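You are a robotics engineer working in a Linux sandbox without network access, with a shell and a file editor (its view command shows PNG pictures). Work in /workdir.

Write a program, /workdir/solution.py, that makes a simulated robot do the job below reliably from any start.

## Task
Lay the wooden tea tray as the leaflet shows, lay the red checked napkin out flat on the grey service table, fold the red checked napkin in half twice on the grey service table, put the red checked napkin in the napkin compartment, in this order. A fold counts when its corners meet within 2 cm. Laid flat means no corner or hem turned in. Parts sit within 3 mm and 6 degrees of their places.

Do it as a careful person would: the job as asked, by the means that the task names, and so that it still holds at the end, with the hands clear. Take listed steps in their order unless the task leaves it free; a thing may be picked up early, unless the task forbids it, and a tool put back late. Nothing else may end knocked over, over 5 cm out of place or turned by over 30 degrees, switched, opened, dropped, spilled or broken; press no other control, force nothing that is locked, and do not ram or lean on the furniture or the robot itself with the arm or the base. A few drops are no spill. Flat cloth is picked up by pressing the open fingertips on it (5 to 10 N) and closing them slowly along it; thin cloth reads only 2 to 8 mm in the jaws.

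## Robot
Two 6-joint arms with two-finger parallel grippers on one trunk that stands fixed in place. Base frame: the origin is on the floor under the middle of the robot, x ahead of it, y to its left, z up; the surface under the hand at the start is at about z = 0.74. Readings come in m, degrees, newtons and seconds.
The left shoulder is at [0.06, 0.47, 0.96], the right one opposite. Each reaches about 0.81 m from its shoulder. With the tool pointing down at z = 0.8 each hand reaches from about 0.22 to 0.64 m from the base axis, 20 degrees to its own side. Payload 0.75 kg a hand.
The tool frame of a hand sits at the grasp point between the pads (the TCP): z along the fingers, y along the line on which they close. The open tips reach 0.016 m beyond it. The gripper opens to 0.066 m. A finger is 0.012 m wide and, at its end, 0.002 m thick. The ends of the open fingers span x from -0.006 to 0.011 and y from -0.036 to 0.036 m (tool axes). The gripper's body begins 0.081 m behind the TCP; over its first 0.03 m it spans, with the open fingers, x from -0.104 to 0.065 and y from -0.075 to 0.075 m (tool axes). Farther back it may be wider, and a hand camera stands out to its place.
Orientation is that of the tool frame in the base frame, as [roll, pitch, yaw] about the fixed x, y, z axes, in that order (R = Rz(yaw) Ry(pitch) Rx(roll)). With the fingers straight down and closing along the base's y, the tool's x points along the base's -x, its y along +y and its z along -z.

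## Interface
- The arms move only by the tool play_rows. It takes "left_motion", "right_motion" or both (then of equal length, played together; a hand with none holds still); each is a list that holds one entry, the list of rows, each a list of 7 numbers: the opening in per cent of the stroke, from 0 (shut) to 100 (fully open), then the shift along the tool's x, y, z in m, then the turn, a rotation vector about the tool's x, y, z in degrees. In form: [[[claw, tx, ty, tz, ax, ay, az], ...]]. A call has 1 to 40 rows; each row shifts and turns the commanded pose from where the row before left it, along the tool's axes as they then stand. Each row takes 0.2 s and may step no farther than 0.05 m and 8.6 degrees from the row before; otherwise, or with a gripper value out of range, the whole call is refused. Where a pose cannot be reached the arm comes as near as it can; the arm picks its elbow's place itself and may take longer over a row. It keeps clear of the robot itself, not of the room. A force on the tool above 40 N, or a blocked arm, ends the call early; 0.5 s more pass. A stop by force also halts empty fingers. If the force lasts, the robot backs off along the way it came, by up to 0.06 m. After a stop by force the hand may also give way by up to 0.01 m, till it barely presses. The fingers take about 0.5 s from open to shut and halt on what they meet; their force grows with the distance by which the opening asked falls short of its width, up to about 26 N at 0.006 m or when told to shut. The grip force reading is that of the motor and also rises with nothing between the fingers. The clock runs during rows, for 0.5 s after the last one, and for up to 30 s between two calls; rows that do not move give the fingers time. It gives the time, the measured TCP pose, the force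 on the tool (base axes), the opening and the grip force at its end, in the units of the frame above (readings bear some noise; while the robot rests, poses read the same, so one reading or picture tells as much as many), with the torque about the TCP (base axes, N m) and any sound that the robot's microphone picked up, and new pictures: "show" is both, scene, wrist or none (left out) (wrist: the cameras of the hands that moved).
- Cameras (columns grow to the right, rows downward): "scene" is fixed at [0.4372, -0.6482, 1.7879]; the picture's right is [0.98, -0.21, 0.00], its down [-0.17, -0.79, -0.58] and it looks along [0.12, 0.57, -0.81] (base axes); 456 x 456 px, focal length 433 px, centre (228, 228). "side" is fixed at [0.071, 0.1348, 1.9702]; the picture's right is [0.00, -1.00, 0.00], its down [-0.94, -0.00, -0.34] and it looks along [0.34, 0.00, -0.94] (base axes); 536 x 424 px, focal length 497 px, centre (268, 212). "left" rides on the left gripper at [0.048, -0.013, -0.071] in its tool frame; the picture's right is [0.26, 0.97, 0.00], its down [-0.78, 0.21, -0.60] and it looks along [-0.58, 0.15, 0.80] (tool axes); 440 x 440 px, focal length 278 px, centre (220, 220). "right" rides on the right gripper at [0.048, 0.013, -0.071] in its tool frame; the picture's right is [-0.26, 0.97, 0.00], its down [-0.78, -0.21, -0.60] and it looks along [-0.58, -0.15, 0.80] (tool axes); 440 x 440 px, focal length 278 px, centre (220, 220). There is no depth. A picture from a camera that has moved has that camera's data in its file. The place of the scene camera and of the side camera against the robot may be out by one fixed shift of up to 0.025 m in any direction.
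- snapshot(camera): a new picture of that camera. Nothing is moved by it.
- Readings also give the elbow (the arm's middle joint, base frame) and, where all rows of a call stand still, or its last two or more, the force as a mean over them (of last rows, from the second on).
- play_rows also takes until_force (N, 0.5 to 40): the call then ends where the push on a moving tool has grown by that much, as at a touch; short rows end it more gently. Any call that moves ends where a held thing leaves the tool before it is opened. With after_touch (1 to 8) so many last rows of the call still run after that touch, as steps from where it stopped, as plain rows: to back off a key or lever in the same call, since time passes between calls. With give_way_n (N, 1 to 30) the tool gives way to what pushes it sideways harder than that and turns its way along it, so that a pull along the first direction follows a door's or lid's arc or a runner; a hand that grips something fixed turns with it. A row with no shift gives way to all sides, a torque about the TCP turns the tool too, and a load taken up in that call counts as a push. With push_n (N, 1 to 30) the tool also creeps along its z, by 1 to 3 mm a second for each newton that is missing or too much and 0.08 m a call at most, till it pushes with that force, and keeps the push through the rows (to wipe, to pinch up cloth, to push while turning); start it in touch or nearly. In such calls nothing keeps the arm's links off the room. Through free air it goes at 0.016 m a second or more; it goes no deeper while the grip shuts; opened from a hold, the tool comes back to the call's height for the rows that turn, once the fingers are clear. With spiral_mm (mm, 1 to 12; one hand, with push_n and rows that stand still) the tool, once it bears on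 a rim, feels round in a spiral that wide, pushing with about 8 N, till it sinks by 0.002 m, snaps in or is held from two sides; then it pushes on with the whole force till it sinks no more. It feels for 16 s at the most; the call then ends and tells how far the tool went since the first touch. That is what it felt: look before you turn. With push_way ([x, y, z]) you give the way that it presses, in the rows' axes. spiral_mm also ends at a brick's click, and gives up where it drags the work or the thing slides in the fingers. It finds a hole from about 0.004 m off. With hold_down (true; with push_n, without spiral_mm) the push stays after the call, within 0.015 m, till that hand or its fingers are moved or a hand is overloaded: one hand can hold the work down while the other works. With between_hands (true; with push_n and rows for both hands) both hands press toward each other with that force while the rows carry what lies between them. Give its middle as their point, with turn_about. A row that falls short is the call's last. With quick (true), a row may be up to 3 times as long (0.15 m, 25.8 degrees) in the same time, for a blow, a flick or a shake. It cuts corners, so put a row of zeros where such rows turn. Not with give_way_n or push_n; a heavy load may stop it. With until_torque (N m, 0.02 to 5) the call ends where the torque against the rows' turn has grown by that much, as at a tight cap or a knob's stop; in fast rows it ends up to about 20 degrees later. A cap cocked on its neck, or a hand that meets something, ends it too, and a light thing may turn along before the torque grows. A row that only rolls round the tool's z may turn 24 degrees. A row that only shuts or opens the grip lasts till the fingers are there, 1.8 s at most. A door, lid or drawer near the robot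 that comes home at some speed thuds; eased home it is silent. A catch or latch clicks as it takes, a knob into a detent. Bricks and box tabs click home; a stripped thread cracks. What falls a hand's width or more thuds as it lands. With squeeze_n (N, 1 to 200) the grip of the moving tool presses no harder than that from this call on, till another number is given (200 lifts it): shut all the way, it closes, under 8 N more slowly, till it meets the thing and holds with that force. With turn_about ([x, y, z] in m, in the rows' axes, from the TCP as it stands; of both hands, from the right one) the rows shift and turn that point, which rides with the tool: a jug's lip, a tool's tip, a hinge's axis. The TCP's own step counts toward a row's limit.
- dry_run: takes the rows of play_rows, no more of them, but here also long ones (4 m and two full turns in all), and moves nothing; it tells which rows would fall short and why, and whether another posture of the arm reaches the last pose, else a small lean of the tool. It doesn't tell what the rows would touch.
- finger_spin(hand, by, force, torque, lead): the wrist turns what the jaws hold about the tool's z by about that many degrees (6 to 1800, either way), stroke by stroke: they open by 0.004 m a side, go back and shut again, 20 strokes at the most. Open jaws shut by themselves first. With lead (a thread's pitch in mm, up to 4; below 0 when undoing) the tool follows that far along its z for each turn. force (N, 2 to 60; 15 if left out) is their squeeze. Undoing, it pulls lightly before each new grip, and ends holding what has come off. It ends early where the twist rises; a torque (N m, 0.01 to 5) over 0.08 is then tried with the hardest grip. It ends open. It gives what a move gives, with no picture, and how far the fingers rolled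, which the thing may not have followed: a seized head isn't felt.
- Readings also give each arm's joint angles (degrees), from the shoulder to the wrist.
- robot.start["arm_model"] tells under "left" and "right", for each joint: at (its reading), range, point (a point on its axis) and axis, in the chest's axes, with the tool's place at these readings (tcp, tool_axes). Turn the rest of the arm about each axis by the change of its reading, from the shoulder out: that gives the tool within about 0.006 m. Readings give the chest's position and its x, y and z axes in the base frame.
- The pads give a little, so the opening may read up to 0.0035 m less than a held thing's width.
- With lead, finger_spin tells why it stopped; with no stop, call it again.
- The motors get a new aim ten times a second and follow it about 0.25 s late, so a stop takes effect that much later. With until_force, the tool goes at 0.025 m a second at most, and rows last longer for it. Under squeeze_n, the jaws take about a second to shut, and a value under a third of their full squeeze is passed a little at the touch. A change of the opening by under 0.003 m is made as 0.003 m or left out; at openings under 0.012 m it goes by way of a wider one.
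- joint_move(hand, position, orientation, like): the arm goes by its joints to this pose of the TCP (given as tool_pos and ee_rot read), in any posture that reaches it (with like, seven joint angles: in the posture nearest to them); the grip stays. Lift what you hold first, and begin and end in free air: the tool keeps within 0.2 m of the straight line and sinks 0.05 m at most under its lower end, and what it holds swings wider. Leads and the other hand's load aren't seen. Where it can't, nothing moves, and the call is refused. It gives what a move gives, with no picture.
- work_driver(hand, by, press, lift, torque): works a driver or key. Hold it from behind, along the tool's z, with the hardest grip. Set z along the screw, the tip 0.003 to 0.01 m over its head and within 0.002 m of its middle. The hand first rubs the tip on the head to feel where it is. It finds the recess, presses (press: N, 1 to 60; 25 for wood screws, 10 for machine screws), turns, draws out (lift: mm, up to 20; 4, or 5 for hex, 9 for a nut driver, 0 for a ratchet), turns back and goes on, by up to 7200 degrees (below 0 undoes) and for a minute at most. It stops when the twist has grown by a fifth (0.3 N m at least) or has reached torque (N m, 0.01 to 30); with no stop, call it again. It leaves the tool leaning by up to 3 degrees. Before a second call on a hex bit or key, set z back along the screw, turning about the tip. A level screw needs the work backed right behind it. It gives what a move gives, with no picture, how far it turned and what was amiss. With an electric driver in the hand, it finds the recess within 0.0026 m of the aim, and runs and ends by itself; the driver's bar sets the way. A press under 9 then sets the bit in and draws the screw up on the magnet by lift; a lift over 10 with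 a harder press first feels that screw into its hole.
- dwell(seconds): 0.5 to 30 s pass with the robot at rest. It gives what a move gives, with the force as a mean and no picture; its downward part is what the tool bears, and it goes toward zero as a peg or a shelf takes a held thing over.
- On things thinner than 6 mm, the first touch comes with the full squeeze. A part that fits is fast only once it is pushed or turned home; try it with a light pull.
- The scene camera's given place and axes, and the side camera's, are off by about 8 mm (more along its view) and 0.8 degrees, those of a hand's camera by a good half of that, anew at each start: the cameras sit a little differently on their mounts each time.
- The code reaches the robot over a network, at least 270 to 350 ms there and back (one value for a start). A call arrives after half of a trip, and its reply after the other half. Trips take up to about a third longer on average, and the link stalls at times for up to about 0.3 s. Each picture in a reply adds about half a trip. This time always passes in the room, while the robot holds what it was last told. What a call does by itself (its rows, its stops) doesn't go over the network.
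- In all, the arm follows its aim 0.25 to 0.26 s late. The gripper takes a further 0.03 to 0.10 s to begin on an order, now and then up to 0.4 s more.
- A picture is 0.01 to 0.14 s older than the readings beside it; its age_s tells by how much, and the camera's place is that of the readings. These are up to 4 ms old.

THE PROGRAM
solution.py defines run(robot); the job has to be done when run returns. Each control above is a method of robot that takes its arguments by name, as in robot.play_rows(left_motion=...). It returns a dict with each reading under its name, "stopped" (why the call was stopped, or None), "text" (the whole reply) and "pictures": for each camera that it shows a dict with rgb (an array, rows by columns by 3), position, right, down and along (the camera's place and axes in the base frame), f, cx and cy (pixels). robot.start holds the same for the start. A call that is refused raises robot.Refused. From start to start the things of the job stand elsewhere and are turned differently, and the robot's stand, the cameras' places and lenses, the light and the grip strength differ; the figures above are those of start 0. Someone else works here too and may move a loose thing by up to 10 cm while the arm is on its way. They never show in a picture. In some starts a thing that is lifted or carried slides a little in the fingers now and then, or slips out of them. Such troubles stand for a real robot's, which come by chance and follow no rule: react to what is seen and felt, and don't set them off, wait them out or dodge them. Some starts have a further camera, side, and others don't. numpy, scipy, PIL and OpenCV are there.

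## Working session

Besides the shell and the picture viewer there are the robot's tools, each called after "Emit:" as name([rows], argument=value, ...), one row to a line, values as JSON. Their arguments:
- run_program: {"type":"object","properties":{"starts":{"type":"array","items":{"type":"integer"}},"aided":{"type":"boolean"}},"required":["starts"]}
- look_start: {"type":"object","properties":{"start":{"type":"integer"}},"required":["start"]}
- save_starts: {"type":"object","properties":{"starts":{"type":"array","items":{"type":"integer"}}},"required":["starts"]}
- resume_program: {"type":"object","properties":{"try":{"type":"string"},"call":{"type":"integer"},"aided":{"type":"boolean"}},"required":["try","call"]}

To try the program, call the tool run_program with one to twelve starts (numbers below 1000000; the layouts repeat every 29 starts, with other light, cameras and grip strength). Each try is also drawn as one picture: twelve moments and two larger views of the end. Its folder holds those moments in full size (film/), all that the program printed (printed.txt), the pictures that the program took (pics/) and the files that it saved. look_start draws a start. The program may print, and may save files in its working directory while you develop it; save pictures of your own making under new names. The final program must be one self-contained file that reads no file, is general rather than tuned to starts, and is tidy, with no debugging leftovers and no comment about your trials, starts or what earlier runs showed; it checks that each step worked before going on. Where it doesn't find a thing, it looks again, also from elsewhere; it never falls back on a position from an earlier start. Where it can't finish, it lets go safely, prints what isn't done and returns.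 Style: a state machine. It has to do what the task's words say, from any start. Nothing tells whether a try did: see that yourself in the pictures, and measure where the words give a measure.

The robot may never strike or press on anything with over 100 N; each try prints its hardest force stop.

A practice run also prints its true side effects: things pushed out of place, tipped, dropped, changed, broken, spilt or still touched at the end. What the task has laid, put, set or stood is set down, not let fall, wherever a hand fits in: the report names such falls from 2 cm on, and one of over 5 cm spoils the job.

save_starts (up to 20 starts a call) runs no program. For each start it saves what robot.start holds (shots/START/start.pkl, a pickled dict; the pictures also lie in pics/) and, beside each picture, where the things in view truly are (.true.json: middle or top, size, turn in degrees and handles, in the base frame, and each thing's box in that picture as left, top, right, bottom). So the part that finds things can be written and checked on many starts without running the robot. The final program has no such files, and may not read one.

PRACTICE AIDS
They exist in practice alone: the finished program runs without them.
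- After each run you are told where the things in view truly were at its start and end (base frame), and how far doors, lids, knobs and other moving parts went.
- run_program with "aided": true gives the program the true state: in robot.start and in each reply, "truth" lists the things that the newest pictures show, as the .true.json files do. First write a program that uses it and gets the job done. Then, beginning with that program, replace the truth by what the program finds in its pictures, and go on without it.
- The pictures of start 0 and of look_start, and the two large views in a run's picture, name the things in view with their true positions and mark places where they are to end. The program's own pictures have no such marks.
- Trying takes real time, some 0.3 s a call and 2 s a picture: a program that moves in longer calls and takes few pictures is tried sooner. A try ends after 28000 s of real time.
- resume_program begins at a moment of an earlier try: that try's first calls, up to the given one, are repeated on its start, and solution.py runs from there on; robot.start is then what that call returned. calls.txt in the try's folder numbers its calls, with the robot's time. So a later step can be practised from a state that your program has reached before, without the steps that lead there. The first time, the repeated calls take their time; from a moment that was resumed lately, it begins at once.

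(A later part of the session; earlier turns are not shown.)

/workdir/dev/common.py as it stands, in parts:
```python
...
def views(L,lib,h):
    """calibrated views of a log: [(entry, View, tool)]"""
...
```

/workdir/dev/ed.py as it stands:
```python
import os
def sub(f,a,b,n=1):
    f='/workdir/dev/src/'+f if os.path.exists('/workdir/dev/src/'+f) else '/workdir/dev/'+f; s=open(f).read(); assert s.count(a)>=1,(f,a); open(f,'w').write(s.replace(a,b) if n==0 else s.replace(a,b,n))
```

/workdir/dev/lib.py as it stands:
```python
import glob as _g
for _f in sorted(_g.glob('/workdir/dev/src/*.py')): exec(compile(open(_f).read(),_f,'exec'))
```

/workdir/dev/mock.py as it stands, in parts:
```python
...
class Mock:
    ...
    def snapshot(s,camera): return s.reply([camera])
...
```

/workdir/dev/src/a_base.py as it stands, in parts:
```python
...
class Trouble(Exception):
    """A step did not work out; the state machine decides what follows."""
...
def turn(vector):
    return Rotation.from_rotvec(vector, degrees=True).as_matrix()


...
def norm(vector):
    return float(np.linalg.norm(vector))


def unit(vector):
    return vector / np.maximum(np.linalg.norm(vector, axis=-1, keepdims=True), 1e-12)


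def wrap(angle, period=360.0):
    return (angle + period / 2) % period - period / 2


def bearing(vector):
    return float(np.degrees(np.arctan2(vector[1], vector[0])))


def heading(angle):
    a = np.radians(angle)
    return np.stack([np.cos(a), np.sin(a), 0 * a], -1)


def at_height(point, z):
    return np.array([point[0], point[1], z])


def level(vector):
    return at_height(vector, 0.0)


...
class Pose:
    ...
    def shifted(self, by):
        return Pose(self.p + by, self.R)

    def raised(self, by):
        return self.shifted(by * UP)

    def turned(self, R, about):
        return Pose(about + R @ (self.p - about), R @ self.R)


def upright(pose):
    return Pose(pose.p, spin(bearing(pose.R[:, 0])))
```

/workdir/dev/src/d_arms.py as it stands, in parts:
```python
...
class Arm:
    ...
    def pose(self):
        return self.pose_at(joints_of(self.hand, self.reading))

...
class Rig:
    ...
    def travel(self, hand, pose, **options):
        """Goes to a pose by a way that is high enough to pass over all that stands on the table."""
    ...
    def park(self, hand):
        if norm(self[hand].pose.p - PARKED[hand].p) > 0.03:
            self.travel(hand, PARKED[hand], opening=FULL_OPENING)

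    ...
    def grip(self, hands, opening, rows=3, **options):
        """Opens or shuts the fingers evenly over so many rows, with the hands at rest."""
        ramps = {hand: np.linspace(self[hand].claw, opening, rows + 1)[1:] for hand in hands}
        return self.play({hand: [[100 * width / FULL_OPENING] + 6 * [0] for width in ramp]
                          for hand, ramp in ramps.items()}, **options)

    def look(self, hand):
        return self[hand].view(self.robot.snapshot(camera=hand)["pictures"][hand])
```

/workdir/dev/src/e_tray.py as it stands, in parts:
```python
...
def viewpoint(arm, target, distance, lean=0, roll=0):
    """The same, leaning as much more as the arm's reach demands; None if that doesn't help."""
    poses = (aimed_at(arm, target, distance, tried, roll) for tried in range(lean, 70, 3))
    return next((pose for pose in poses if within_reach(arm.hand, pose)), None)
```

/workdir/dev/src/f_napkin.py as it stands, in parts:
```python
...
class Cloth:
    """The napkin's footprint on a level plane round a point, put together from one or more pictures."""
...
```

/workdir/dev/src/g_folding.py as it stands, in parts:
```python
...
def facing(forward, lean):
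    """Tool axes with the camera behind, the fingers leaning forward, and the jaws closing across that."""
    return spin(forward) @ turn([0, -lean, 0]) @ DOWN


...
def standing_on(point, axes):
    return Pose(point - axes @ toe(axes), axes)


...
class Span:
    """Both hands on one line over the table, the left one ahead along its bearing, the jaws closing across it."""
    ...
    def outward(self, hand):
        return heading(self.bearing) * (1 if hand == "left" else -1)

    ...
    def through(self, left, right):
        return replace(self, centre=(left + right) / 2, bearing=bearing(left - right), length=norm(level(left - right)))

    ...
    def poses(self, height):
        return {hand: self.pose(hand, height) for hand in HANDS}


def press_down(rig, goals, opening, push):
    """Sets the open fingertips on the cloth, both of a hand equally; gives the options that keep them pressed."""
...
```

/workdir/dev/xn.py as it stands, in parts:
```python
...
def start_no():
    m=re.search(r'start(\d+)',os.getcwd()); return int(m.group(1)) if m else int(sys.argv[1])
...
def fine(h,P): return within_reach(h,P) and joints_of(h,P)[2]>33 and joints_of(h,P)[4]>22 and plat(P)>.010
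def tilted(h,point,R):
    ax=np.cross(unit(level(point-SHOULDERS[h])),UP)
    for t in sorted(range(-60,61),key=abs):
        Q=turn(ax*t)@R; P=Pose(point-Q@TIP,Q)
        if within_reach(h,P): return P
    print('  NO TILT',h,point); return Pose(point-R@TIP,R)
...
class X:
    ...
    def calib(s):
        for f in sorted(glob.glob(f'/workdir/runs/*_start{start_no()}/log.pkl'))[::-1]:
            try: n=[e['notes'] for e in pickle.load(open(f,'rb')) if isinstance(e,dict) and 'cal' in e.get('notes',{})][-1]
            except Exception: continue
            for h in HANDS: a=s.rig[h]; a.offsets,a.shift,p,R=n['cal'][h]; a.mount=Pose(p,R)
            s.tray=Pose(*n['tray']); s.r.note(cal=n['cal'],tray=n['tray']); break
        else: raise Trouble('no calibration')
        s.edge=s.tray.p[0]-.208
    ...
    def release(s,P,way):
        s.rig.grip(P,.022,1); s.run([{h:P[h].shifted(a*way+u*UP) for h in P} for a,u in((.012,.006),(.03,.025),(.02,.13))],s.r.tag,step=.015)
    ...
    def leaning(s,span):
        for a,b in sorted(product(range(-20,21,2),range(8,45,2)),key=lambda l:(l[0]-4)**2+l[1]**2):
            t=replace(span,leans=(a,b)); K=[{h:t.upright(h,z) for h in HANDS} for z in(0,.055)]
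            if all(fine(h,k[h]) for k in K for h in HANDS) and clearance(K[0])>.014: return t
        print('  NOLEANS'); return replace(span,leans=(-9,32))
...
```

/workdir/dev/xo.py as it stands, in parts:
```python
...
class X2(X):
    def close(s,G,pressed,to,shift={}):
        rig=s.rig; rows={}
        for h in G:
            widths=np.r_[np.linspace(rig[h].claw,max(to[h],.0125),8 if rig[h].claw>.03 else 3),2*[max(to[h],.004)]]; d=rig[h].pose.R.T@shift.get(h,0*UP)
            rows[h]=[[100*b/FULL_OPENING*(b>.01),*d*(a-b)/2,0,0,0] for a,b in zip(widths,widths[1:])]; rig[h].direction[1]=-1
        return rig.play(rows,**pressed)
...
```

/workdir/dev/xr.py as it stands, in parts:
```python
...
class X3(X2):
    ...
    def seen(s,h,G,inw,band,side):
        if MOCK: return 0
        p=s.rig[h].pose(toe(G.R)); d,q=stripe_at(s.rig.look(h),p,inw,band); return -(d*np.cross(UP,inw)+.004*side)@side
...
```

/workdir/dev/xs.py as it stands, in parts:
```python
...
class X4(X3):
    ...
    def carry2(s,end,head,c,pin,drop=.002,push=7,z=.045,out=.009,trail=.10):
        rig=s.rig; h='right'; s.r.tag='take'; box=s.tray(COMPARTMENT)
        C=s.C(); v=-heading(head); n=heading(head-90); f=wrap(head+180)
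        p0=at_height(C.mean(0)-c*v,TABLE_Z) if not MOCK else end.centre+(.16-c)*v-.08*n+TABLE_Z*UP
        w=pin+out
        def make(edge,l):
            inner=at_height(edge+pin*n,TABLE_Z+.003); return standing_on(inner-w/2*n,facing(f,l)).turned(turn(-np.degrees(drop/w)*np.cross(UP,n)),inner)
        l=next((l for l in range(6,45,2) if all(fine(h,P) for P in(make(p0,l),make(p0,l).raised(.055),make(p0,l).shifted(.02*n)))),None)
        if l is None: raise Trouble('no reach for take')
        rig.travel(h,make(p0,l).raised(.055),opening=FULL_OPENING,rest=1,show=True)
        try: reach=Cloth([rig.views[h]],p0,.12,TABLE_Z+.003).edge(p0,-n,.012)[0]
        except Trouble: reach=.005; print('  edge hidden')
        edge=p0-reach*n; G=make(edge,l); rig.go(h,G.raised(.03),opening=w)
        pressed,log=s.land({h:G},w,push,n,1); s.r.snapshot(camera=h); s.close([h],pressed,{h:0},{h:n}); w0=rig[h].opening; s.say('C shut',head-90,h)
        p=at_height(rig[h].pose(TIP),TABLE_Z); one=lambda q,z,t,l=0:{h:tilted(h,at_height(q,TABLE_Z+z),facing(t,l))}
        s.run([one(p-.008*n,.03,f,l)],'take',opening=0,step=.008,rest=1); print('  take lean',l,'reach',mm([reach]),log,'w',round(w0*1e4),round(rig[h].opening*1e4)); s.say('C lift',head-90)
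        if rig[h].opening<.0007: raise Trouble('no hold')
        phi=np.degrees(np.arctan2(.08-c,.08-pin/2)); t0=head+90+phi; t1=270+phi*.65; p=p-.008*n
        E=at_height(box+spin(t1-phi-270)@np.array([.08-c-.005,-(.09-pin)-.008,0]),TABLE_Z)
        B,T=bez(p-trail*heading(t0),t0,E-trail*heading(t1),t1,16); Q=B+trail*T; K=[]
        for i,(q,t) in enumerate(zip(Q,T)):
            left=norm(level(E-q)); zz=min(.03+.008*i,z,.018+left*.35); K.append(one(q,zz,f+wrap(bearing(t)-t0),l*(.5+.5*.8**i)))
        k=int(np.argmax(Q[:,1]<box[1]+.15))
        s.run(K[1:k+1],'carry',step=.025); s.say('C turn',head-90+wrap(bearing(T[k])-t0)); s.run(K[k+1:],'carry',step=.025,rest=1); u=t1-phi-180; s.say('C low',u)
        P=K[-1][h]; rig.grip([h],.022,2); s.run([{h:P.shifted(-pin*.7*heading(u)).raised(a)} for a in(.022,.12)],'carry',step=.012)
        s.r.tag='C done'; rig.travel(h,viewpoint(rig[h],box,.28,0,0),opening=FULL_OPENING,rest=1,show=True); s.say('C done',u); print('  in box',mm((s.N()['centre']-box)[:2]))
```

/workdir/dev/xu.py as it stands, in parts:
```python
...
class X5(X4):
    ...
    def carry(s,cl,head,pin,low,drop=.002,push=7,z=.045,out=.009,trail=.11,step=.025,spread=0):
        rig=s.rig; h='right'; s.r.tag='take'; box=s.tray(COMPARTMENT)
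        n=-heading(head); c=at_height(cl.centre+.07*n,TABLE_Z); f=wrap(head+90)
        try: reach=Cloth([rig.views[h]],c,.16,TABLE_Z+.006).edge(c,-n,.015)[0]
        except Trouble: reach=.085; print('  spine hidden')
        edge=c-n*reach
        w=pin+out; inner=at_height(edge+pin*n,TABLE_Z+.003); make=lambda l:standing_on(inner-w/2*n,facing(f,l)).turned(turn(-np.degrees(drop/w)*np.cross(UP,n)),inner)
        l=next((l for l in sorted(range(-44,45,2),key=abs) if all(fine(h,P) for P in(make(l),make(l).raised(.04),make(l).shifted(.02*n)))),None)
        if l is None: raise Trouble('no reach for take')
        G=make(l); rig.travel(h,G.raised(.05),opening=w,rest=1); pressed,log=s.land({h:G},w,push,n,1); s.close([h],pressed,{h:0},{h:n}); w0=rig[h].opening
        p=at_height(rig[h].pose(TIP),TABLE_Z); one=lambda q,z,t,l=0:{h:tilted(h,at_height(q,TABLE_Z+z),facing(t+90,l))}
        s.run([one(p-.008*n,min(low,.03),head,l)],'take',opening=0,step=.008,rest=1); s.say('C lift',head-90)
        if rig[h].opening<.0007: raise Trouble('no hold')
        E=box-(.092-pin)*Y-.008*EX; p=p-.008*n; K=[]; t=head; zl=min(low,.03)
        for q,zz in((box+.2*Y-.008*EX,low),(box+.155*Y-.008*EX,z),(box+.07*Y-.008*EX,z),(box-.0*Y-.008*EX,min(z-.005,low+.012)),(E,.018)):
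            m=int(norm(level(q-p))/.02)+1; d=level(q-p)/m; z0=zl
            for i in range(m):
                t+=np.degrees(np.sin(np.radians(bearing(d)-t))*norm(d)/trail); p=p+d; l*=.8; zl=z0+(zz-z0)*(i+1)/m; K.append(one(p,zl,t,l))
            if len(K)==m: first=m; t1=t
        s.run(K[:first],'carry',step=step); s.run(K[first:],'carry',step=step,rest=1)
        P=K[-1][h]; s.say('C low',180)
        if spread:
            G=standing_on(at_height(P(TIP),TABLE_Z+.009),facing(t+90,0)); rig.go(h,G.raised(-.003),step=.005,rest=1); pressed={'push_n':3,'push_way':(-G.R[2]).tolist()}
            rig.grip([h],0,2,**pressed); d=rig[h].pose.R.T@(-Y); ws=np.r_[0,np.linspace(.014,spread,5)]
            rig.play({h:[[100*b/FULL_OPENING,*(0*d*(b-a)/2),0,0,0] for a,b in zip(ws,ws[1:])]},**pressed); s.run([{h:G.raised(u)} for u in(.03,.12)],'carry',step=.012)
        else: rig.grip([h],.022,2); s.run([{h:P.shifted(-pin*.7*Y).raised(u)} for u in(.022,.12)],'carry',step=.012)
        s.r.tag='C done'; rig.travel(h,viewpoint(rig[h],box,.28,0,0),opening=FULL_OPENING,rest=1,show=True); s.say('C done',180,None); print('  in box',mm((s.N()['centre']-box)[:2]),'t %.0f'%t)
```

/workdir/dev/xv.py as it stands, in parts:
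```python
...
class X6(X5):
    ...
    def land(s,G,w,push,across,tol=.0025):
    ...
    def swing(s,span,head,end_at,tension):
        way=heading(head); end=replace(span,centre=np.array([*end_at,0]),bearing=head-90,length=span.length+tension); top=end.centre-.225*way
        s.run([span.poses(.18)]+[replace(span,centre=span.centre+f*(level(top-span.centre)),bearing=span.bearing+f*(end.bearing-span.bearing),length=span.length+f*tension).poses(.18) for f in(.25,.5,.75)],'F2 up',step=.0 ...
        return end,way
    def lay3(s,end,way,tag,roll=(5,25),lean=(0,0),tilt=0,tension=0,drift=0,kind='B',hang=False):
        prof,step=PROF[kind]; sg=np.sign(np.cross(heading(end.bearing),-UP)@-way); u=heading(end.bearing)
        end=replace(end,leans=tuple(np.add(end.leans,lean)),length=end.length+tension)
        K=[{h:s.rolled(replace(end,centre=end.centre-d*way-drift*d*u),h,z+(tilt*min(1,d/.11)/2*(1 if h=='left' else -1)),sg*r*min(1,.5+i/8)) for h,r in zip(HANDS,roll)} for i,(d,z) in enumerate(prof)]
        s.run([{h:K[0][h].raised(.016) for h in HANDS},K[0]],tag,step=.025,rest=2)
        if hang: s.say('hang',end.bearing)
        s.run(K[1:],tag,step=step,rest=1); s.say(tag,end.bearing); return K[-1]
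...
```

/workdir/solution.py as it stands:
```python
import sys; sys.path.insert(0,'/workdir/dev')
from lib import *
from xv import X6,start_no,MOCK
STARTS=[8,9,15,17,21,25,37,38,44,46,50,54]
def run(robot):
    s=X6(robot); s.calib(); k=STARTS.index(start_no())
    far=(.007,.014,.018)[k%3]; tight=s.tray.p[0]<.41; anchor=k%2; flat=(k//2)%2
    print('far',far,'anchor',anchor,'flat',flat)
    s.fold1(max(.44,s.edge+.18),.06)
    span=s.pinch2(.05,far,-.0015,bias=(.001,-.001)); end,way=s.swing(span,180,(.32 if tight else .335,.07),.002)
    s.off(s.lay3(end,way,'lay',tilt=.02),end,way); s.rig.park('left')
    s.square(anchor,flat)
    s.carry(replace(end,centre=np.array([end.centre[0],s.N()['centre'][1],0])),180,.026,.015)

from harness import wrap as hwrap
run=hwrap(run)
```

View /workdir/view/a.png

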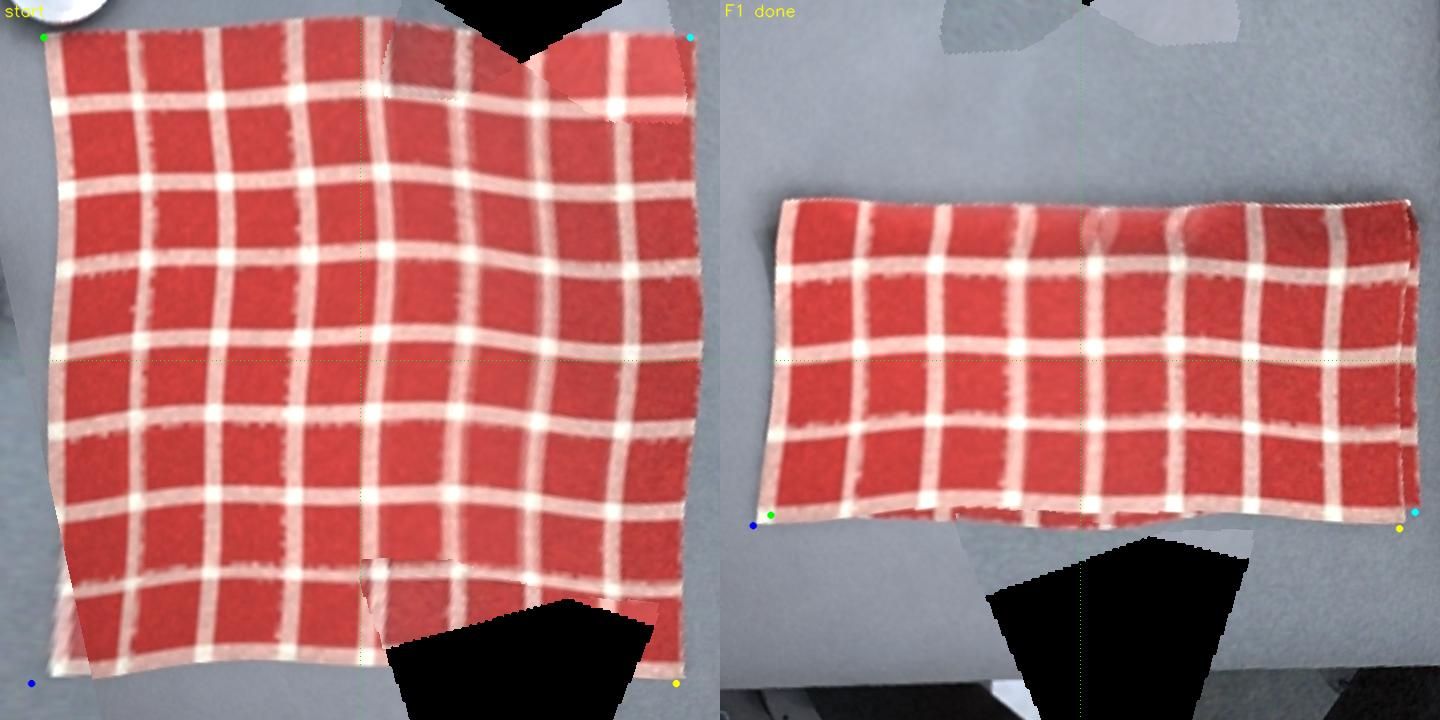

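```bash
cd /workdir/dev; python3 t_mesh.py
```

```text
15 [  8  10  10  11  11   9   9  11  15  15  12  11   6  11  11   9  10   8   7   6   5   3   9   5   2  -3  -2  -1   0  -4  -6  -5  -4  -7  -8  -4  -7 -10 -15 -10  -9 -10  -8  -9  -8  -8]
44 [  8   8  10  11  11  12  11   9  15  13  12  12  10  10  11  10  10   8   7   8   6   6   5   6   3   0  -1  -1  -1  -3  -4  -4  -5  -7  -9  -5  -6  -9  -9 -11 -10  -9 -10  -9  -9  -8]
50 [  7  10   9   9  10  11  11  12   7  15  13  13  10  10  10  10  10  10   7   8   7   7   5   4   6   2  -2  -1  -1  -1  -2  -4  -5  -6  -7  -9  -5  -6  -9 -11 -11 -10  -9  -9 -10  -8]
37 [ 11  11   9  11  10  12  10   9  14  15  15  11  10   9  10  11  11  10   8   7   8   6   5   8   6   1  -1  -2  -1   0  -4  -5  -3  -5  -6 -10  -3  -5  -7 -11 -12 -10  -8  -8 -10  -8]
```

View /workdir/view/a.png

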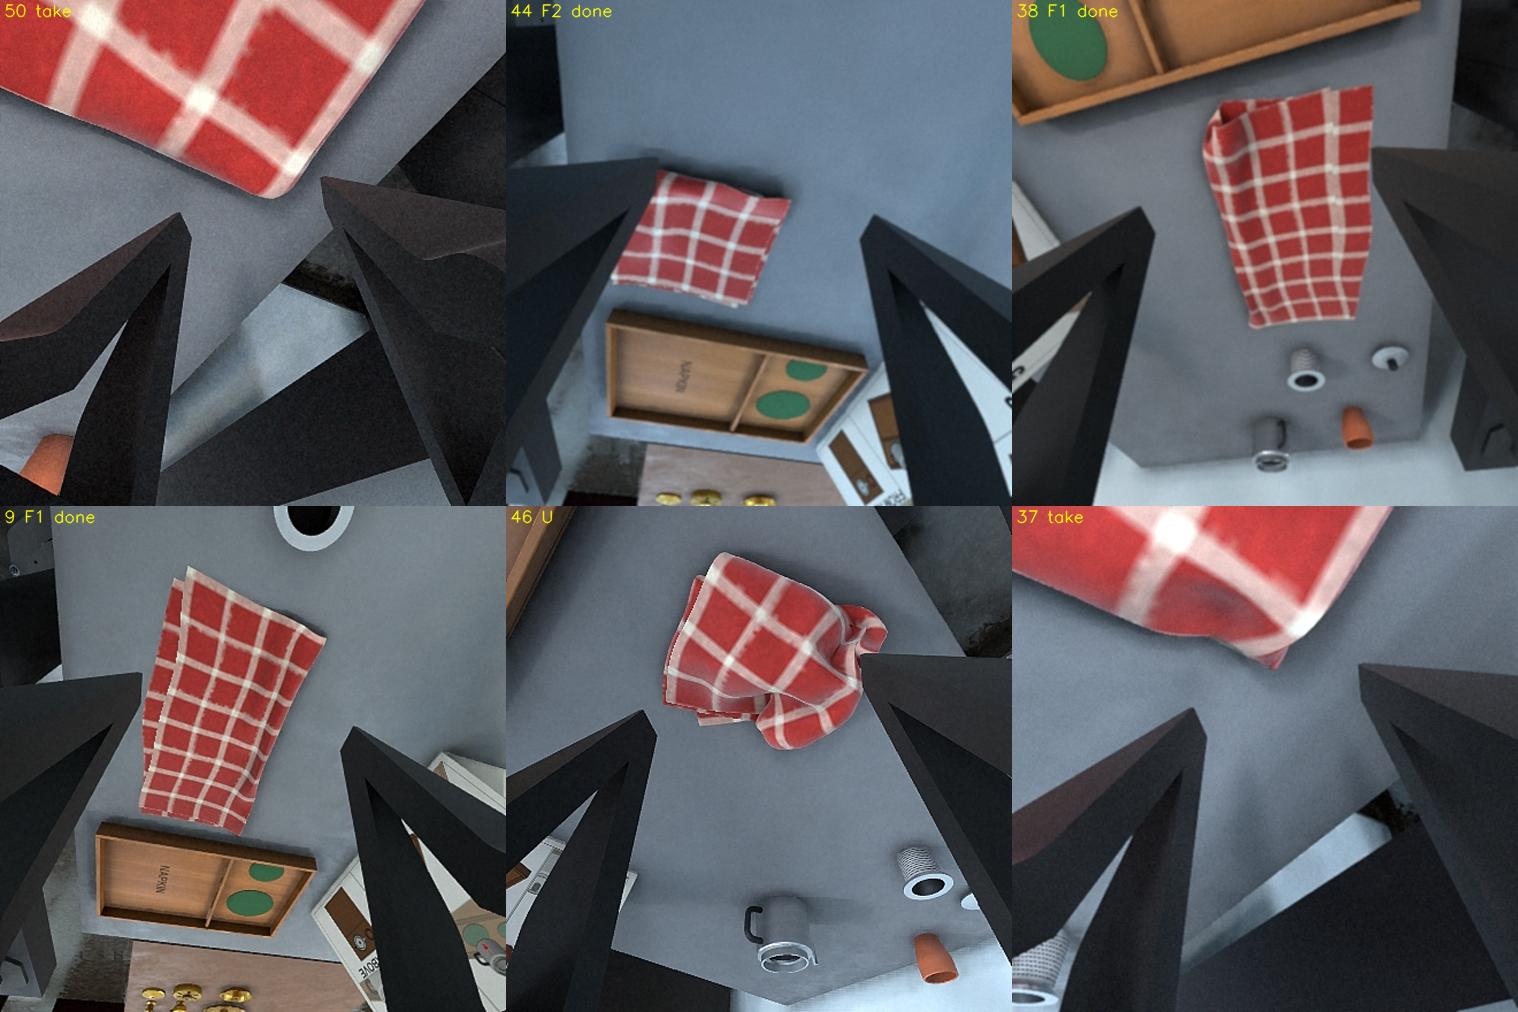

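```bash
cd /workdir/dev; sed -n 1,48p xr.py; cat mk.py; sed -n 1,200p src/d_arms.py
```

```text
"""napkin experiments: pinches aimed by the middle stripe"""
from xo import *
def stripe_at(view,point,inward,band,z=TABLE_Z+.002):
    """offset of the nearest pale stripe's middle, to the left of `inward`"""
    left=np.cross(UP,inward); a=np.arange(-.024,.0241,.00025); b=np.linspace(*band,9)[:,None,None]
    px=view.project(at_height(point,z)+a[:,None]*left+b*inward); rgb=np.log(view.rgb.astype(np.float32)+4)
    pale=sample(rgb[...,1]-rgb[...,0],px); ok=sample(view.clear,px)>.99
    prof=np.where(ok.any(0),(pale*ok).sum(0)/np.maximum(ok.sum(0),1),np.median(pale))
    k=np.r_[-np.ones(16),np.ones(32),-np.ones(16)]/32; sc=np.convolve(np.pad(prof,32,'edge'),k,'same')[32:-32]; i=20+np.argmax(sc[20:-20])
    return a[i],sc[i]
class X3(X2):
    def aim(s,span,w,bands,sides):
        """per hand: outer edge point on the material midline, strip"""
        E=s.edges(span,w); out={}
        for h in HANDS:
            p,strip=E[h]; inw=-span.outward(h); lo,hi=bands[h]; extra=strip if sides[h][1] else 0
            d,q=(0,1) if MOCK else stripe_at(s.rig.views[h] if h in s.rig.views else s.rig.look(h),p,inw,(lo+extra,hi+extra))
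            out[h]=p+d*np.cross(UP,inw)+.004*sides[h][0],strip,q
        return out
    def seen(s,h,G,inw,band,side):
        if MOCK: return 0
        p=s.rig[h].pose(toe(G.R)); d,q=stripe_at(s.rig.look(h),p,inw,band); return -(d*np.cross(UP,inw)+.004*side)@side
    def fold1(s,x,y,w=.045,shift=0):
        rig=s.rig; C=s.C()[[1,2,0,3]]
        span=Span(None,0,0,(0,8)).through(C[2:].mean(0),C[:2].mean(0)); span.length-=.03; near=heading(span.bearing+90)
        s.run([span.poses(.2)],'pinch',opening=w,step=.045)
        E=s.aim(span,w,dict(left=(.01,.018),right=(.004,.016)),{h:(near,0) for h in HANDS})
        geo=[mm([(E[h][0]-span.end(h))@near]) for h in HANDS]
        span=span.through(E['left'][0]-.006*span.outward('left')+shift*near,E['right'][0]-.012*span.outward('right')+shift*near)
        G={h:span.upright(h) for h in HANDS}; pressed,log=s.land(G,w,6,near); off=[s.seen(h,G[h],-span.outward(h),b,near) for h,b in zip(HANDS,((.004,.012),(-.008,.004)))]
        s.close(G,pressed,dict(left=0,right=0))
        span=span.through(*[rig[h].pose(toe(G[h].R)) for h in HANDS]); s.run([span.poses(.03)],'pinch',opening=0,step=.01)
        print('  F1 geo',*geo,'land',*log,'seen',mm(off),'w',*[round(rig[h].opening*1e4) for h in HANDS])
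        if min(rig[h].opening for h in HANDS)<.0007: raise Trouble('no pinch')
        end=replace(span,centre=np.array([x,y,0]),bearing=90,leans=(2,20)); way=EX
        s.run([replace(span,leans=(4,18)).poses(.17)],'F1 up',step=.025)
        P=s.lay(end,way,((.26,.165),(.21,.145),(.16,.128),(.10,.09),(.04,.037),(0,.012)),tag='F1')
        s.release(P,way); s.say('F1 done')
    def fold2(s,w,far,heel,head,end_at,rolls,push=6,bias=(0,0)):
        rig=s.rig; C=s.C() if not MOCK else np.array([[.295,.22,.74],[.295,-.10,.74],[.295,-.10,.74],[.295,.22,.74]])
        A,B=C[[0,3]].mean(0),C[[1,2]].mean(0); n=unit(level(A-B)); e=np.cross(n,UP); mid=(A+B)/2
        span=s.leaning(Span(None,0,0,(0,20),(True,False)).through(mid+.15*e,mid+.0*e))
        s.run([{'left':span.pose('left',.16).shifted(np.array([.02,.08,0])),'right':span.pose('right',.16).shifted(np.array([0,-.06,0]))}],'pinch2',opening=w[0],step=.04)
        E=s.aim(span,w[0],dict(left=(.012,.026),right=(.011,.02)),dict(left=(n,0),right=(n,1))); strip=E['right'][1]
        geo=[mm([(E[h][0]-mid)@n]) for h in HANDS]
        span=s.leaning(span.through(E['left'][0]-far*e+bias[0]*n,E['right'][0]+(strip+heel)*e+bias[1]*n))
        G={h:span.upright(h) for h in HANDS}; pressed,log=s.land(G,w[0],push,n,.002)
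        off=[s.seen('left',G['left'],-e,(.006,.02),n),s.seen('right',G['right'],e,(.011-heel,.02-heel),n)]; along=[(rig[h].pose(toe(G[h].R))-span.end(h))@e for h in HANDS]
"""mk.py exp.py : solution.py = a dev stub that runs an experiment file"""
import sys
open('/workdir/solution.py','w').write("import sys; sys.path.insert(0,'/workdir/dev')\nfrom lib import *\n"+open(sys.argv[1]).read()+"\nfrom harness import wrap as hwrap\nrun=hwrap(run)\n")


# ---------------------------------------------------------------- the arms

UPPER_ARM, FOREARM, HAND_LENGTH = 0.3059, 0.3, 0.2
SHOULDERS = {"left": np.array([0.06, 0.47, 0.96]), "right": np.array([0.06, -0.47, 0.96])}
DOWN = np.diag([-1.0, 1.0, -1.0])
TRAVEL_HEIGHT = TABLE_Z + 0.135
PARKED = {"left": Pose(np.array([0.32, 0.42, 0.96]), DOWN), "right": Pose(np.array([0.30, -0.40, 0.96]), DOWN)}
ROW_LIMITS = (0.0495, 8.5)
TOOL_IN_WRIST = np.array([[0.0, 0.0, 1.0], [0.0, 1.0, 0.0], [-1.0, 0.0, 0.0]])


def joints_of(hand, pose):
    """Waist, upper arm elevation, elbow bend, forearm roll, wrist pitch and wrist roll for a tool pose."""
    wrist = pose.p - HAND_LENGTH * pose.R[:, 2] - SHOULDERS[hand]
    span = min(norm(wrist), UPPER_ARM + FOREARM - 1e-4)
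    elevation = np.degrees(np.arcsin(unit(wrist)[2])
                           + np.arccos((UPPER_ARM ** 2 + span ** 2 - FOREARM ** 2) / (2 * UPPER_ARM * span)))
    bend = np.degrees(np.arccos((span ** 2 - UPPER_ARM ** 2 - FOREARM ** 2) / (2 * UPPER_ARM * FOREARM)))
    forearm = spin(bearing(wrist)) @ turn([0, bend - elevation, 0])
    wrist_angles = Rotation.from_matrix(forearm.T @ pose.R @ TOOL_IN_WRIST.T).as_euler("XYX", degrees=True)
    return np.r_[bearing(wrist), elevation, bend, wrist_angles]


def pose_of(hand, joints):
    waist, elevation, bend = joints[:3]
    upper = spin(waist) @ turn([0, -elevation, 0])
    forearm = upper @ turn([0, bend, 0])
    R = forearm @ Rotation.from_euler("XYX", joints[3:], degrees=True).as_matrix() @ TOOL_IN_WRIST
    return Pose(SHOULDERS[hand] + UPPER_ARM * upper[:, 0] + FOREARM * forearm[:, 0] + HAND_LENGTH * R[:, 2], R)


def within_reach(hand, pose):
    """Whether the arm takes this pose with some room left in every joint."""
    waist, elevation, bend, roll, pitch, wrist_roll = joints_of(hand, pose)
    return (abs(waist) < 110 and 12 < elevation < 125 and 27 < bend < 150
            and abs(roll) < 100 and 18 < pitch < 119 and abs(wrist_roll) < 165)


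def joint_lag(joints, direction):
    """How far the command has to lead the joints against sag and friction, by the way each last moved."""
    lever = np.cos(np.radians(joints[1]))
    friction = np.array([0.1, 0.39 + 0.55 * lever, 0.34, 0.15, 0.17, 0.1])
    return np.array([0, lever, 0, 0, 0, 0]) + friction * direction


def hand_axes(hand, point, lean=0.0, roll=0.0):
    """Fingers down, leaning away from the shoulder towards a point, rolled about their own axis."""
    return spin(bearing(point - SHOULDERS[hand])) @ turn([0, -lean, 0]) @ spin(roll) @ DOWN


def between(hand, start, end, share):
    """A pose on the straight way between two; wide turns go the way round that the wrist allows."""
    point, change = start.p + share * (end.p - start.p), turn_vector(end.R @ start.R.T)
    first, last = joints_of(hand, start), joints_of(hand, end)
    if norm(change) > 60 or abs(last[5] - first[5]) > 120:
        return Pose(point, pose_of(hand, first + share * (last - first)).R)
    return Pose(point, turn(share * change) @ start.R)


def fine_enough(poses, step, angle):
    return all(norm(b.p - a.p) <= step and norm(turn_vector(b.R @ a.R.T)) <= angle for a, b in zip(poses, poses[1:]))


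class Arm:
    """One arm: its latest readings, its calibration and the state of its joints' friction."""

    def __init__(self, hand, start):
        self.hand = hand
        self.offsets, self.shift = np.zeros(6), np.zeros(3)
        self.direction = np.zeros(6)
        self.claw = FULL_OPENING
        self.read(start)
        given = self.reading.inverse() @ View(start["pictures"][hand]).camera
        self.given_mount = self.mount = Pose(given.p, turn(turn_vector(given.R)))

    def read(self, reply):
        angles = Rotation.from_euler("xyz", reply[self.hand + "_ee_rot"], degrees=True)
        self.reading = Pose(np.array(reply[self.hand + "_tool_pos"], float), angles.as_matrix())
        self.opening = reply[self.hand + "_grip_width"]
        self.squeeze = reply[self.hand + "_finger_force"]
        self.force = np.array(reply[self.hand + "_wrist_force"], float)

    def pose_at(self, joints):
        return pose_of(self.hand, joints + self.offsets).shifted(self.shift)

    @property
    def pose(self):
        return self.pose_at(joints_of(self.hand, self.reading))

    def view(self, picture):
        view = View(picture, self.pose @ self.mount)
        hide_fingers(view, self.pose, self.opening)
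        return view

    def rows(self, poses, opening):
        """The rows that take the tool through these true poses, and the joints' direction after each."""
        joints, direction = joints_of(self.hand, self.reading), self.direction
        command = pose_of(self.hand, joints + joint_lag(joints, direction))
        rows, directions = [], []
        for pose in poses:
            wanted = joints_of(self.hand, pose.shifted(-self.shift)) - self.offsets
            direction, joints = np.clip(direction + (wanted - joints) / 0.06, -1, 1), wanted
            following = pose_of(self.hand, joints + joint_lag(joints, direction))
            step, command = command.inverse() @ following, following
            rows.append([100 * opening / FULL_OPENING, *step.p, *turn_vector(step.R)])
            directions.append(direction)
        return np.round(rows, 6), directions


class Rig:
    """The two arms and the calls that move them. Poses are true poses of the tool, by hand."""

    def __init__(self, robot):
        self.robot = robot
        self.arms = {hand: Arm(hand, robot.start) for hand in HANDS}
        self.views = {}

    def __getitem__(self, hand):
        return self.arms[hand]

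    def play(self, rows, show=False, **options):
        """Plays rows by hand; gives the reason if the call was stopped."""
        motions = {hand + "_motion": [np.asarray(rows[hand], float).tolist()] for hand in rows}
        reply = self.robot.play_rows(**motions, show="wrist" if show else "none", **options)
        for arm in self.arms.values():
            arm.read(reply)
        for hand in rows:
            self[hand].claw = rows[hand][-1][0] / 100 * FULL_OPENING
        self.views = {hand: self[hand].view(picture) for hand, picture in reply["pictures"].items()}
        return reply["stopped"]

    def plan_rows(self, paths, opening, step, rest, pace):
        poses = {hand: [self[hand].pose] for hand in paths}
        for leg in zip(*paths.values()):
            count = 1
            while True:
                legs = {hand: [between(hand, poses[hand][-1], end, share) for share in np.linspace(0, 1, count + 1)]
                        for hand, end in zip(paths, leg)}
                if count > 120 or all(fine_enough(part, pace * step, pace * 7) for part in legs.values()):
                    break
                count += 1 + count // 4
            for hand in paths:
                poses[hand] += legs[hand][1:]
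        return {hand: self[hand].rows(route[1:] + rest * route[-1:], self[hand].claw if opening is None else opening)
                for hand, route in poses.items()}

    def follow(self, paths, opening=None, step=0.03, rest=0, show=False, **options):
        """Takes the hands through their lists of poses in step with each other."""
        for pace in (1.0, 0.75, 0.5):
            plans = self.plan_rows(paths, opening, step, rest, pace)
            steps = np.concatenate([rows for rows, _ in plans.values()])[:, 1:].reshape(-1, 2, 3)
            if np.all(np.linalg.norm(steps, axis=2) < ROW_LIMITS):
                break
        total = len(steps) // len(paths)
        for part in np.array_split(np.arange(total), -(-total // 40)):
            stopped = self.play({hand: plans[hand][0][part] for hand in paths}, show and part[-1] == total - 1, **options)
            for hand in paths:
                self[hand].direction = plans[hand][1][part[-1]]
            if stopped:
                return stopped
        return None

    def go(self, hand, *poses, **options):
        return self.follow({hand: poses}, **options)

    def travel(self, hand, pose, **options):
        """Goes to a pose by a way that is high enough to pass over all that stands on the table."""
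        ends = (self[hand].pose, pose)
        if norm(level(pose.p - ends[0].p)) > 0.02 or norm(turn_vector(pose.R @ ends[0].R.T)) > 10:
            ends = [end.raised(max(TRAVEL_HEIGHT - end.p[2], 0.0)) for end in ends]
        stops = [stop for stop, same in zip(ends, (self[hand].pose, pose)) if stop.p[2] > same.p[2] + 0.002]
        stopped = self.go(hand, *stops, pose, step=0.04, **options)
        if stopped:
            raise Trouble(f"the {hand} hand was stopped on its way: {stopped}")

    def park(self, hand):
        if norm(self[hand].pose.p - PARKED[hand].p) > 0.03:
            self.travel(hand, PARKED[hand], opening=FULL_OPENING)

    def settle(self, goals, within=0.001, tries=5, **options):
        """Repeats a move until the readings agree with the goals."""
        for _ in range(tries):
            away = {hand: [goal] for hand, goal in goals.items() if norm(self[hand].pose.p - goal.p) > within
                    or norm(turn_vector(self[hand].pose.R @ goal.R.T)) > 500 * within}
            if not away or self.follow(away, rest=1, **options):
                return

    def grip(self, hands, opening, rows=3, **options):
        """Opens or shuts the fingers evenly over so many rows, with the hands at rest."""
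        ramps = {hand: np.linspace(self[hand].claw, opening, rows + 1)[1:] for hand in hands}
        return self.play({hand: [[100 * width / FULL_OPENING] + 6 * [0] for width in ramp]
                          for hand, ramp in ramps.items()}, **options)

    def look(self, hand):
        return self[hand].view(self.robot.snapshot(camera=hand)["pictures"][hand])
```

```bash
cd /workdir/dev; cat > xw.py <<'E'
"""napkin experiments: first fold laid toward the robot, carry variants"""
from xv import *
class X7(X6):
    def fold1(s,x,y,w=.045,back=False,bal=True):
        rig=s.rig; C=s.C()[[1,2,0,3]]
        span=Span(None,0,0,(0,8)).through(C[2:].mean(0),C[:2].mean(0)); span.length-=.03; near=heading(span.bearing+90)
        s.run([span.poses(.2)],'pinch',opening=w,step=.045)
        E=s.aim(span,w,dict(left=(.01,.018),right=(.004,.016)),{h:(near,0) for h in HANDS})
        span=span.through(E['left'][0]-.009*span.outward('left'),E['right'][0]-.012*span.outward('right'))
        G={h:span.upright(h) for h in HANDS}; pressed,log=s.land(G,w,6,near); s.close(G,pressed,dict(left=0,right=0))
        span=span.through(*[rig[h].pose(toe(G[h].R)) for h in HANDS]); s.run([span.poses(.03)],'pinch',opening=0,step=.01)
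        print('  F1 land',*log,'w',*[round(rig[h].opening*1e4) for h in HANDS])
        if min(rig[h].opening for h in HANDS)<.0007: raise Trouble('no pinch')
        end=replace(span,centre=np.array([x,y,0]),bearing=90,leans=(2,14) if back else (2,20)); way=-EX if back else EX
        s.run([replace(span,leans=(4,18)).poses(.17)],'F1 up',step=.025)
        P=s.lay(end,way,((.235,.16),(.2,.145),(.16,.128),(.10,.09),(.04,.037),(0,.012)) if back else ((.26,.165),(.21,.145),(.16,.128),(.10,.09),(.04,.037),(0,.012)),tag='F1')
        s.release(P,way); s.say('F1 done')
    def pinch2b(s,w,crease,loose,push=6,bias=(0,0)):
        rig=s.rig; C=s.C() if not MOCK else np.array([[.445,.22,.74],[.445,-.10,.74],[.445,-.10,.74],[.445,.22,.74]])
        A,B=C[[0,3]].mean(0),C[[1,2]].mean(0); n=unit(level(A-B)); e=np.cross(n,UP); mid=(A+B)/2
        span=s.leaning(Span(None,0,0,(0,20),(True,False)).through(mid-.008*e,mid-.15*e))
        s.run([{'left':span.pose('left',.16).shifted(np.array([.02,.08,0])),'right':span.pose('right',.16).shifted(np.array([0,-.06,0]))}],'pinch2',opening=w,step=.04)
        E=s.aim(span,w,dict(left=(.008,.024),right=(.014,.028)),dict(left=(n,0),right=(n,0)))
        print('  edges',*[mm([(E[h][0]-mid)@e,(E[h][0]-mid)@n]) for h in HANDS],'top',round(s.N()['top_z']*1000-740))
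        span=s.leaning(span.through(E['left'][0]-loose*e+bias[0]*n,E['right'][0]+crease*e+bias[1]*n))
        G={h:span.upright(h) for h in HANDS}; pressed,log=s.land(G,w,push,n,.002); along=[(rig[h].pose(toe(G[h].R))-span.end(h))@e for h in HANDS]
        off=[s.seen('left',G['left'],-e,(.004,.014),n),s.seen('right',G['right'],e,(.004,.014),n)]
        s.close(G,pressed,dict(left=0,right=0)); ws=[round(rig[h].opening*1e4) for h in HANDS]
        new=span.through(*[rig[h].pose(toe(G[h].R)) for h in HANDS]); sh=[(new.end(h)-span.end(h))@n for h in HANDS]; span=new
        s.run([span.poses(.03)],'pinch2',opening=0,step=.01)
        print('  F2 strip 0 land',log[-1],'seen',mm(off),'along',mm(along),'shut',mm(sh),'w',*ws,'len',mm([span.length]))
        if min(rig[h].opening for h in HANDS)<.0007: raise Trouble('no pinch')
        return span
    def carry(s,cl,head,pin,low=.015,pleat=False,drop=.002,push=7,z=.045,out=.009,trail=.11,step=.025):
        rig=s.rig; h='right'; s.r.tag='take'; box=s.tray(COMPARTMENT); off=180 if pleat else 90
        n=-heading(head); c=at_height(cl.centre+.07*n,TABLE_Z); f=wrap(head+off)
        try: reach=Cloth([rig.views[h]],c,.16,TABLE_Z+.006).edge(c,-n,.015)[0]
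        except Trouble: reach=.085; print('  spine hidden')
        edge=c-n*reach; w=.04 if pleat else pin+out; inner=at_height(edge+pin*n,TABLE_Z+.003)
        make=(lambda l:standing_on(inner,facing(f,l))) if pleat else lambda l:standing_on(inner-w/2*n,facing(f,l)).turned(turn(-np.degrees(drop/w)*np.cross(UP,n)),inner)
        l=next((l for l in sorted(range(-44,45,2),key=abs) if all(fine(h,P) for P in(make(l),make(l).raised(.04),make(l).shifted(.02*n)))),None)
        if l is None: raise Trouble('no reach for take')
        G=make(l); rig.travel(h,G.raised(.05),opening=w,rest=1); pressed=press_down(rig,{h:G},w,push); s.r.snapshot(camera=h); s.close([h],pressed,{h:0},{} if pleat else {h:n}); w0=rig[h].opening
        p=at_height(rig[h].pose(TIP),TABLE_Z); one=lambda q,z,t,l=0:{h:tilted(h,at_height(q,TABLE_Z+z),facing(t+off,l))}
        s.run([one(p-.008*n,min(low,.03),head,l)],'take',opening=0,step=.008,rest=1); s.say('C lift',head-90,h)
        if rig[h].opening<.0007: raise Trouble('no hold')
        E=box-(.092-pin)*Y-.008*EX; p=p-.008*n; K=[]; t=head; zl=min(low,.03)
        for q,zz in((box+.2*Y-.008*EX,low),(box+.155*Y-.008*EX,z),(box+.07*Y-.008*EX,z),(box-.0*Y-.008*EX,min(z-.005,low+.012)),(E,.018)):
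            m=int(norm(level(q-p))/.02)+1; d=level(q-p)/m; z0=zl
            for i in range(m):
                t+=np.degrees(np.sin(np.radians(bearing(d)-t))*norm(d)/trail); p=p+d; l*=.8; zl=z0+(zz-z0)*(i+1)/m; K.append(one(p,zl,t,l))
            if len(K)==m: first=m; t1=t
        s.run(K[:first],'carry',step=step); s.say('C turn',t1-90); s.run(K[first:],'carry',step=step,rest=1)
        P=K[-1][h]; rig.grip([h],.03 if pleat else .022,2); s.run([{h:P.shifted(-pin*.7*Y*(not pleat)).raised(u)} for u in(.022,.12)],'carry',step=.012)
        s.r.tag='C done'; rig.travel(h,viewpoint(rig[h],box,.28,0,0),opening=FULL_OPENING,rest=1,show=True); s.say('C done',180,None); print('  in box',mm((s.N()['centre']-box)[:2]),'t %.0f'%t)
E
cat > e3.py <<'E'
from xw import X7,start_no,MOCK
STARTS=[8,9,15,17,21,25,37,38,44,46,50,54]
def run(robot):
    s=X7(robot); s.calib(); k=STARTS.index(start_no())
    tight=s.tray.p[0]<.41; crease=(.008,.017)[k%2]; loose=(.021,.028)[k//2%2]; pin,pleat=((.014,0),(.019,0),(.014,1))[k%3]
    print('back crease',crease,'loose',loose,'pin',pin,pleat)
    s.fold1(max(.295,s.edge+.03),.06,back=True)
    span=s.pinch2b(.05,crease,loose); end,way=s.swing(span,180,(.32 if tight else .335,.07),.002)
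    s.off(s.lay3(end,way,'lay',tilt=0),end,way); s.rig.park('left')
    s.carry(end,180,pin,pleat=pleat)
E
python3 mk.py e3.py; python3 mock.py 8 >/dev/null 2>&1; tail -22 /tmp/mock/out.txt; python3 mock.py 15 >/dev/null 2>&1; tail -16 /tmp/mock/out.txt
```

```text
back crease 0.008 loose 0.021 pin 0.014 0
  bal l 1.30 1.18 T 0.04 0.04 0.04 r -1.30 -1.39 T 0.01 0.01 0.01
  F1 land 2,2 5,8 w 20 20
F1 done   0-3 -322,-18 1-2 -322,-18 z 1,1,4,1 top 5 open 1.0 w 220 220 t34
  edges 2,4 -160,4 top 5
  bal l -1.30 -1.45 T -0.02 -0.02 -0.02 r 1.30 1.30 T 0.00 -0.00 0.00
  F2 strip 0 land 3,-3 seen 0,0 along -5,-3 shut 3,-3 w 20 20 len 132
lay       0-3 -322,-18 1-2 -322,-18 2-3 25,-322 max 461 Z 1,1,4,1 top 5 w 20 20
F2 done   0-3 -322,-18 1-2 -322,-18 2-3 25,-322 max 461 Z 1,1,4,1 top 5 w
Traceback (most recent call last):
  File "/workdir/dev/harness.py", line 27, in run
    try: fn(r)
         ~~^^^
  File "/workdir/solution.py", line 12, in run
    s.carry(end,180,pin,pleat=pleat)
    ~~~~~~~^^^^^^^^^^^^^^^^^^^^^^^^^
  File "/workdir/dev/xw.py", line 37, in carry
    try: reach=Cloth([rig.views[h]],c,.16,TABLE_Z+.006).edge(c,-n,.015)[0]
                      ~~~~~~~~~^^^
KeyError: 'right'
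  edges 2,4 -160,4 top 6
  bal l -1.30 -1.41 T 0.01 0.01 0.01 r 1.30 1.30 T -0.02 -0.02 -0.02
  F2 strip 0 land 3,-3 seen 0,0 along -5,-5 shut 3,-3 w 20 20 len 126
lay       0-3 -316,-66 1-2 -316,-66 2-3 72,-315 max 461 Z 1,1,6,1 top 6 w 20 20
F2 done   0-3 -316,-66 1-2 -316,-66 2-3 72,-315 max 461 Z 1,1,6,1 top 6 w
Traceback (most recent call last):
  File "/workdir/dev/harness.py", line 27, in run
    try: fn(r)
         ~~^^^
  File "/workdir/solution.py", line 12, in run
    s.carry(end,180,pin,pleat=pleat)
    ~~~~~~~^^^^^^^^^^^^^^^^^^^^^^^^^
  File "/workdir/dev/xw.py", line 37, in carry
    try: reach=Cloth([rig.views[h]],c,.16,TABLE_Z+.006).edge(c,-n,.015)[0]
                      ~~~~~~~~~^^^
KeyError: 'right'
```

```bash
cd /workdir/dev; python3 - <<'E'
from ed import sub
sub('xw.py',"Cloth([rig.views[h]],c,.16","Cloth([rig.look(h)],c,.16")
E
python3 mock.py 8 >/dev/null 2>&1; tail -5 /tmp/mock/out.txt; python3 mock.py 15 >/dev/null 2>&1; tail -5 /tmp/mock/out.txt;  python3 mock.py 25 >/dev/null 2>&1; tail -5 /tmp/mock/out.txt
```

```text
F2 done   0-3 -322,-18 1-2 -322,-18 2-3 25,-322 max 461 Z 1,1,4,1 top 5 w
C lift    0-3 -322,-18 1-2 -322,-18 2-3 25,-322 max 461 Z 1,1,4,1 top 5 w 20
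C turn    0-3 -123,298 1-2 -123,298 2-3 -296,-130 max 461 Z 1,1,4,1 top 5 w 20
C done    0-3 -18,322 1-2 -18,322 2-3 -322,-25 max 461 Z 1,1,4,1 top 5 w
  in box 115,386 t 269
F2 done   0-3 -316,-66 1-2 -316,-66 2-3 72,-315 max 461 Z 1,1,6,1 top 6 w
C lift    0-3 -316,-66 1-2 -316,-66 2-3 72,-315 max 461 Z 1,1,6,1 top 6 w 20
C turn    0-3 -214,242 1-2 -214,242 2-3 -238,-219 max 461 Z 1,1,6,1 top 6 w 20
C done    0-3 -66,316 1-2 -66,316 2-3 -315,-72 max 461 Z 1,1,6,1 top 6 w
  in box 99,326 t 268
  spine hidden
C lift    0-3 -316,68 1-2 -316,67 2-3 -61,-317 max 462 Z 1,1,1,1 top 2 w 20
C turn    0-3 -85,312 1-2 -86,311 2-3 -310,-91 max 462 Z 1,1,1,1 top 2 w 20
C done    0-3 68,316  1-2 67,316  2-3 -317,61 max 462 Z 1,1,1,1 top 2 w
  in box 100,347 t 268
```

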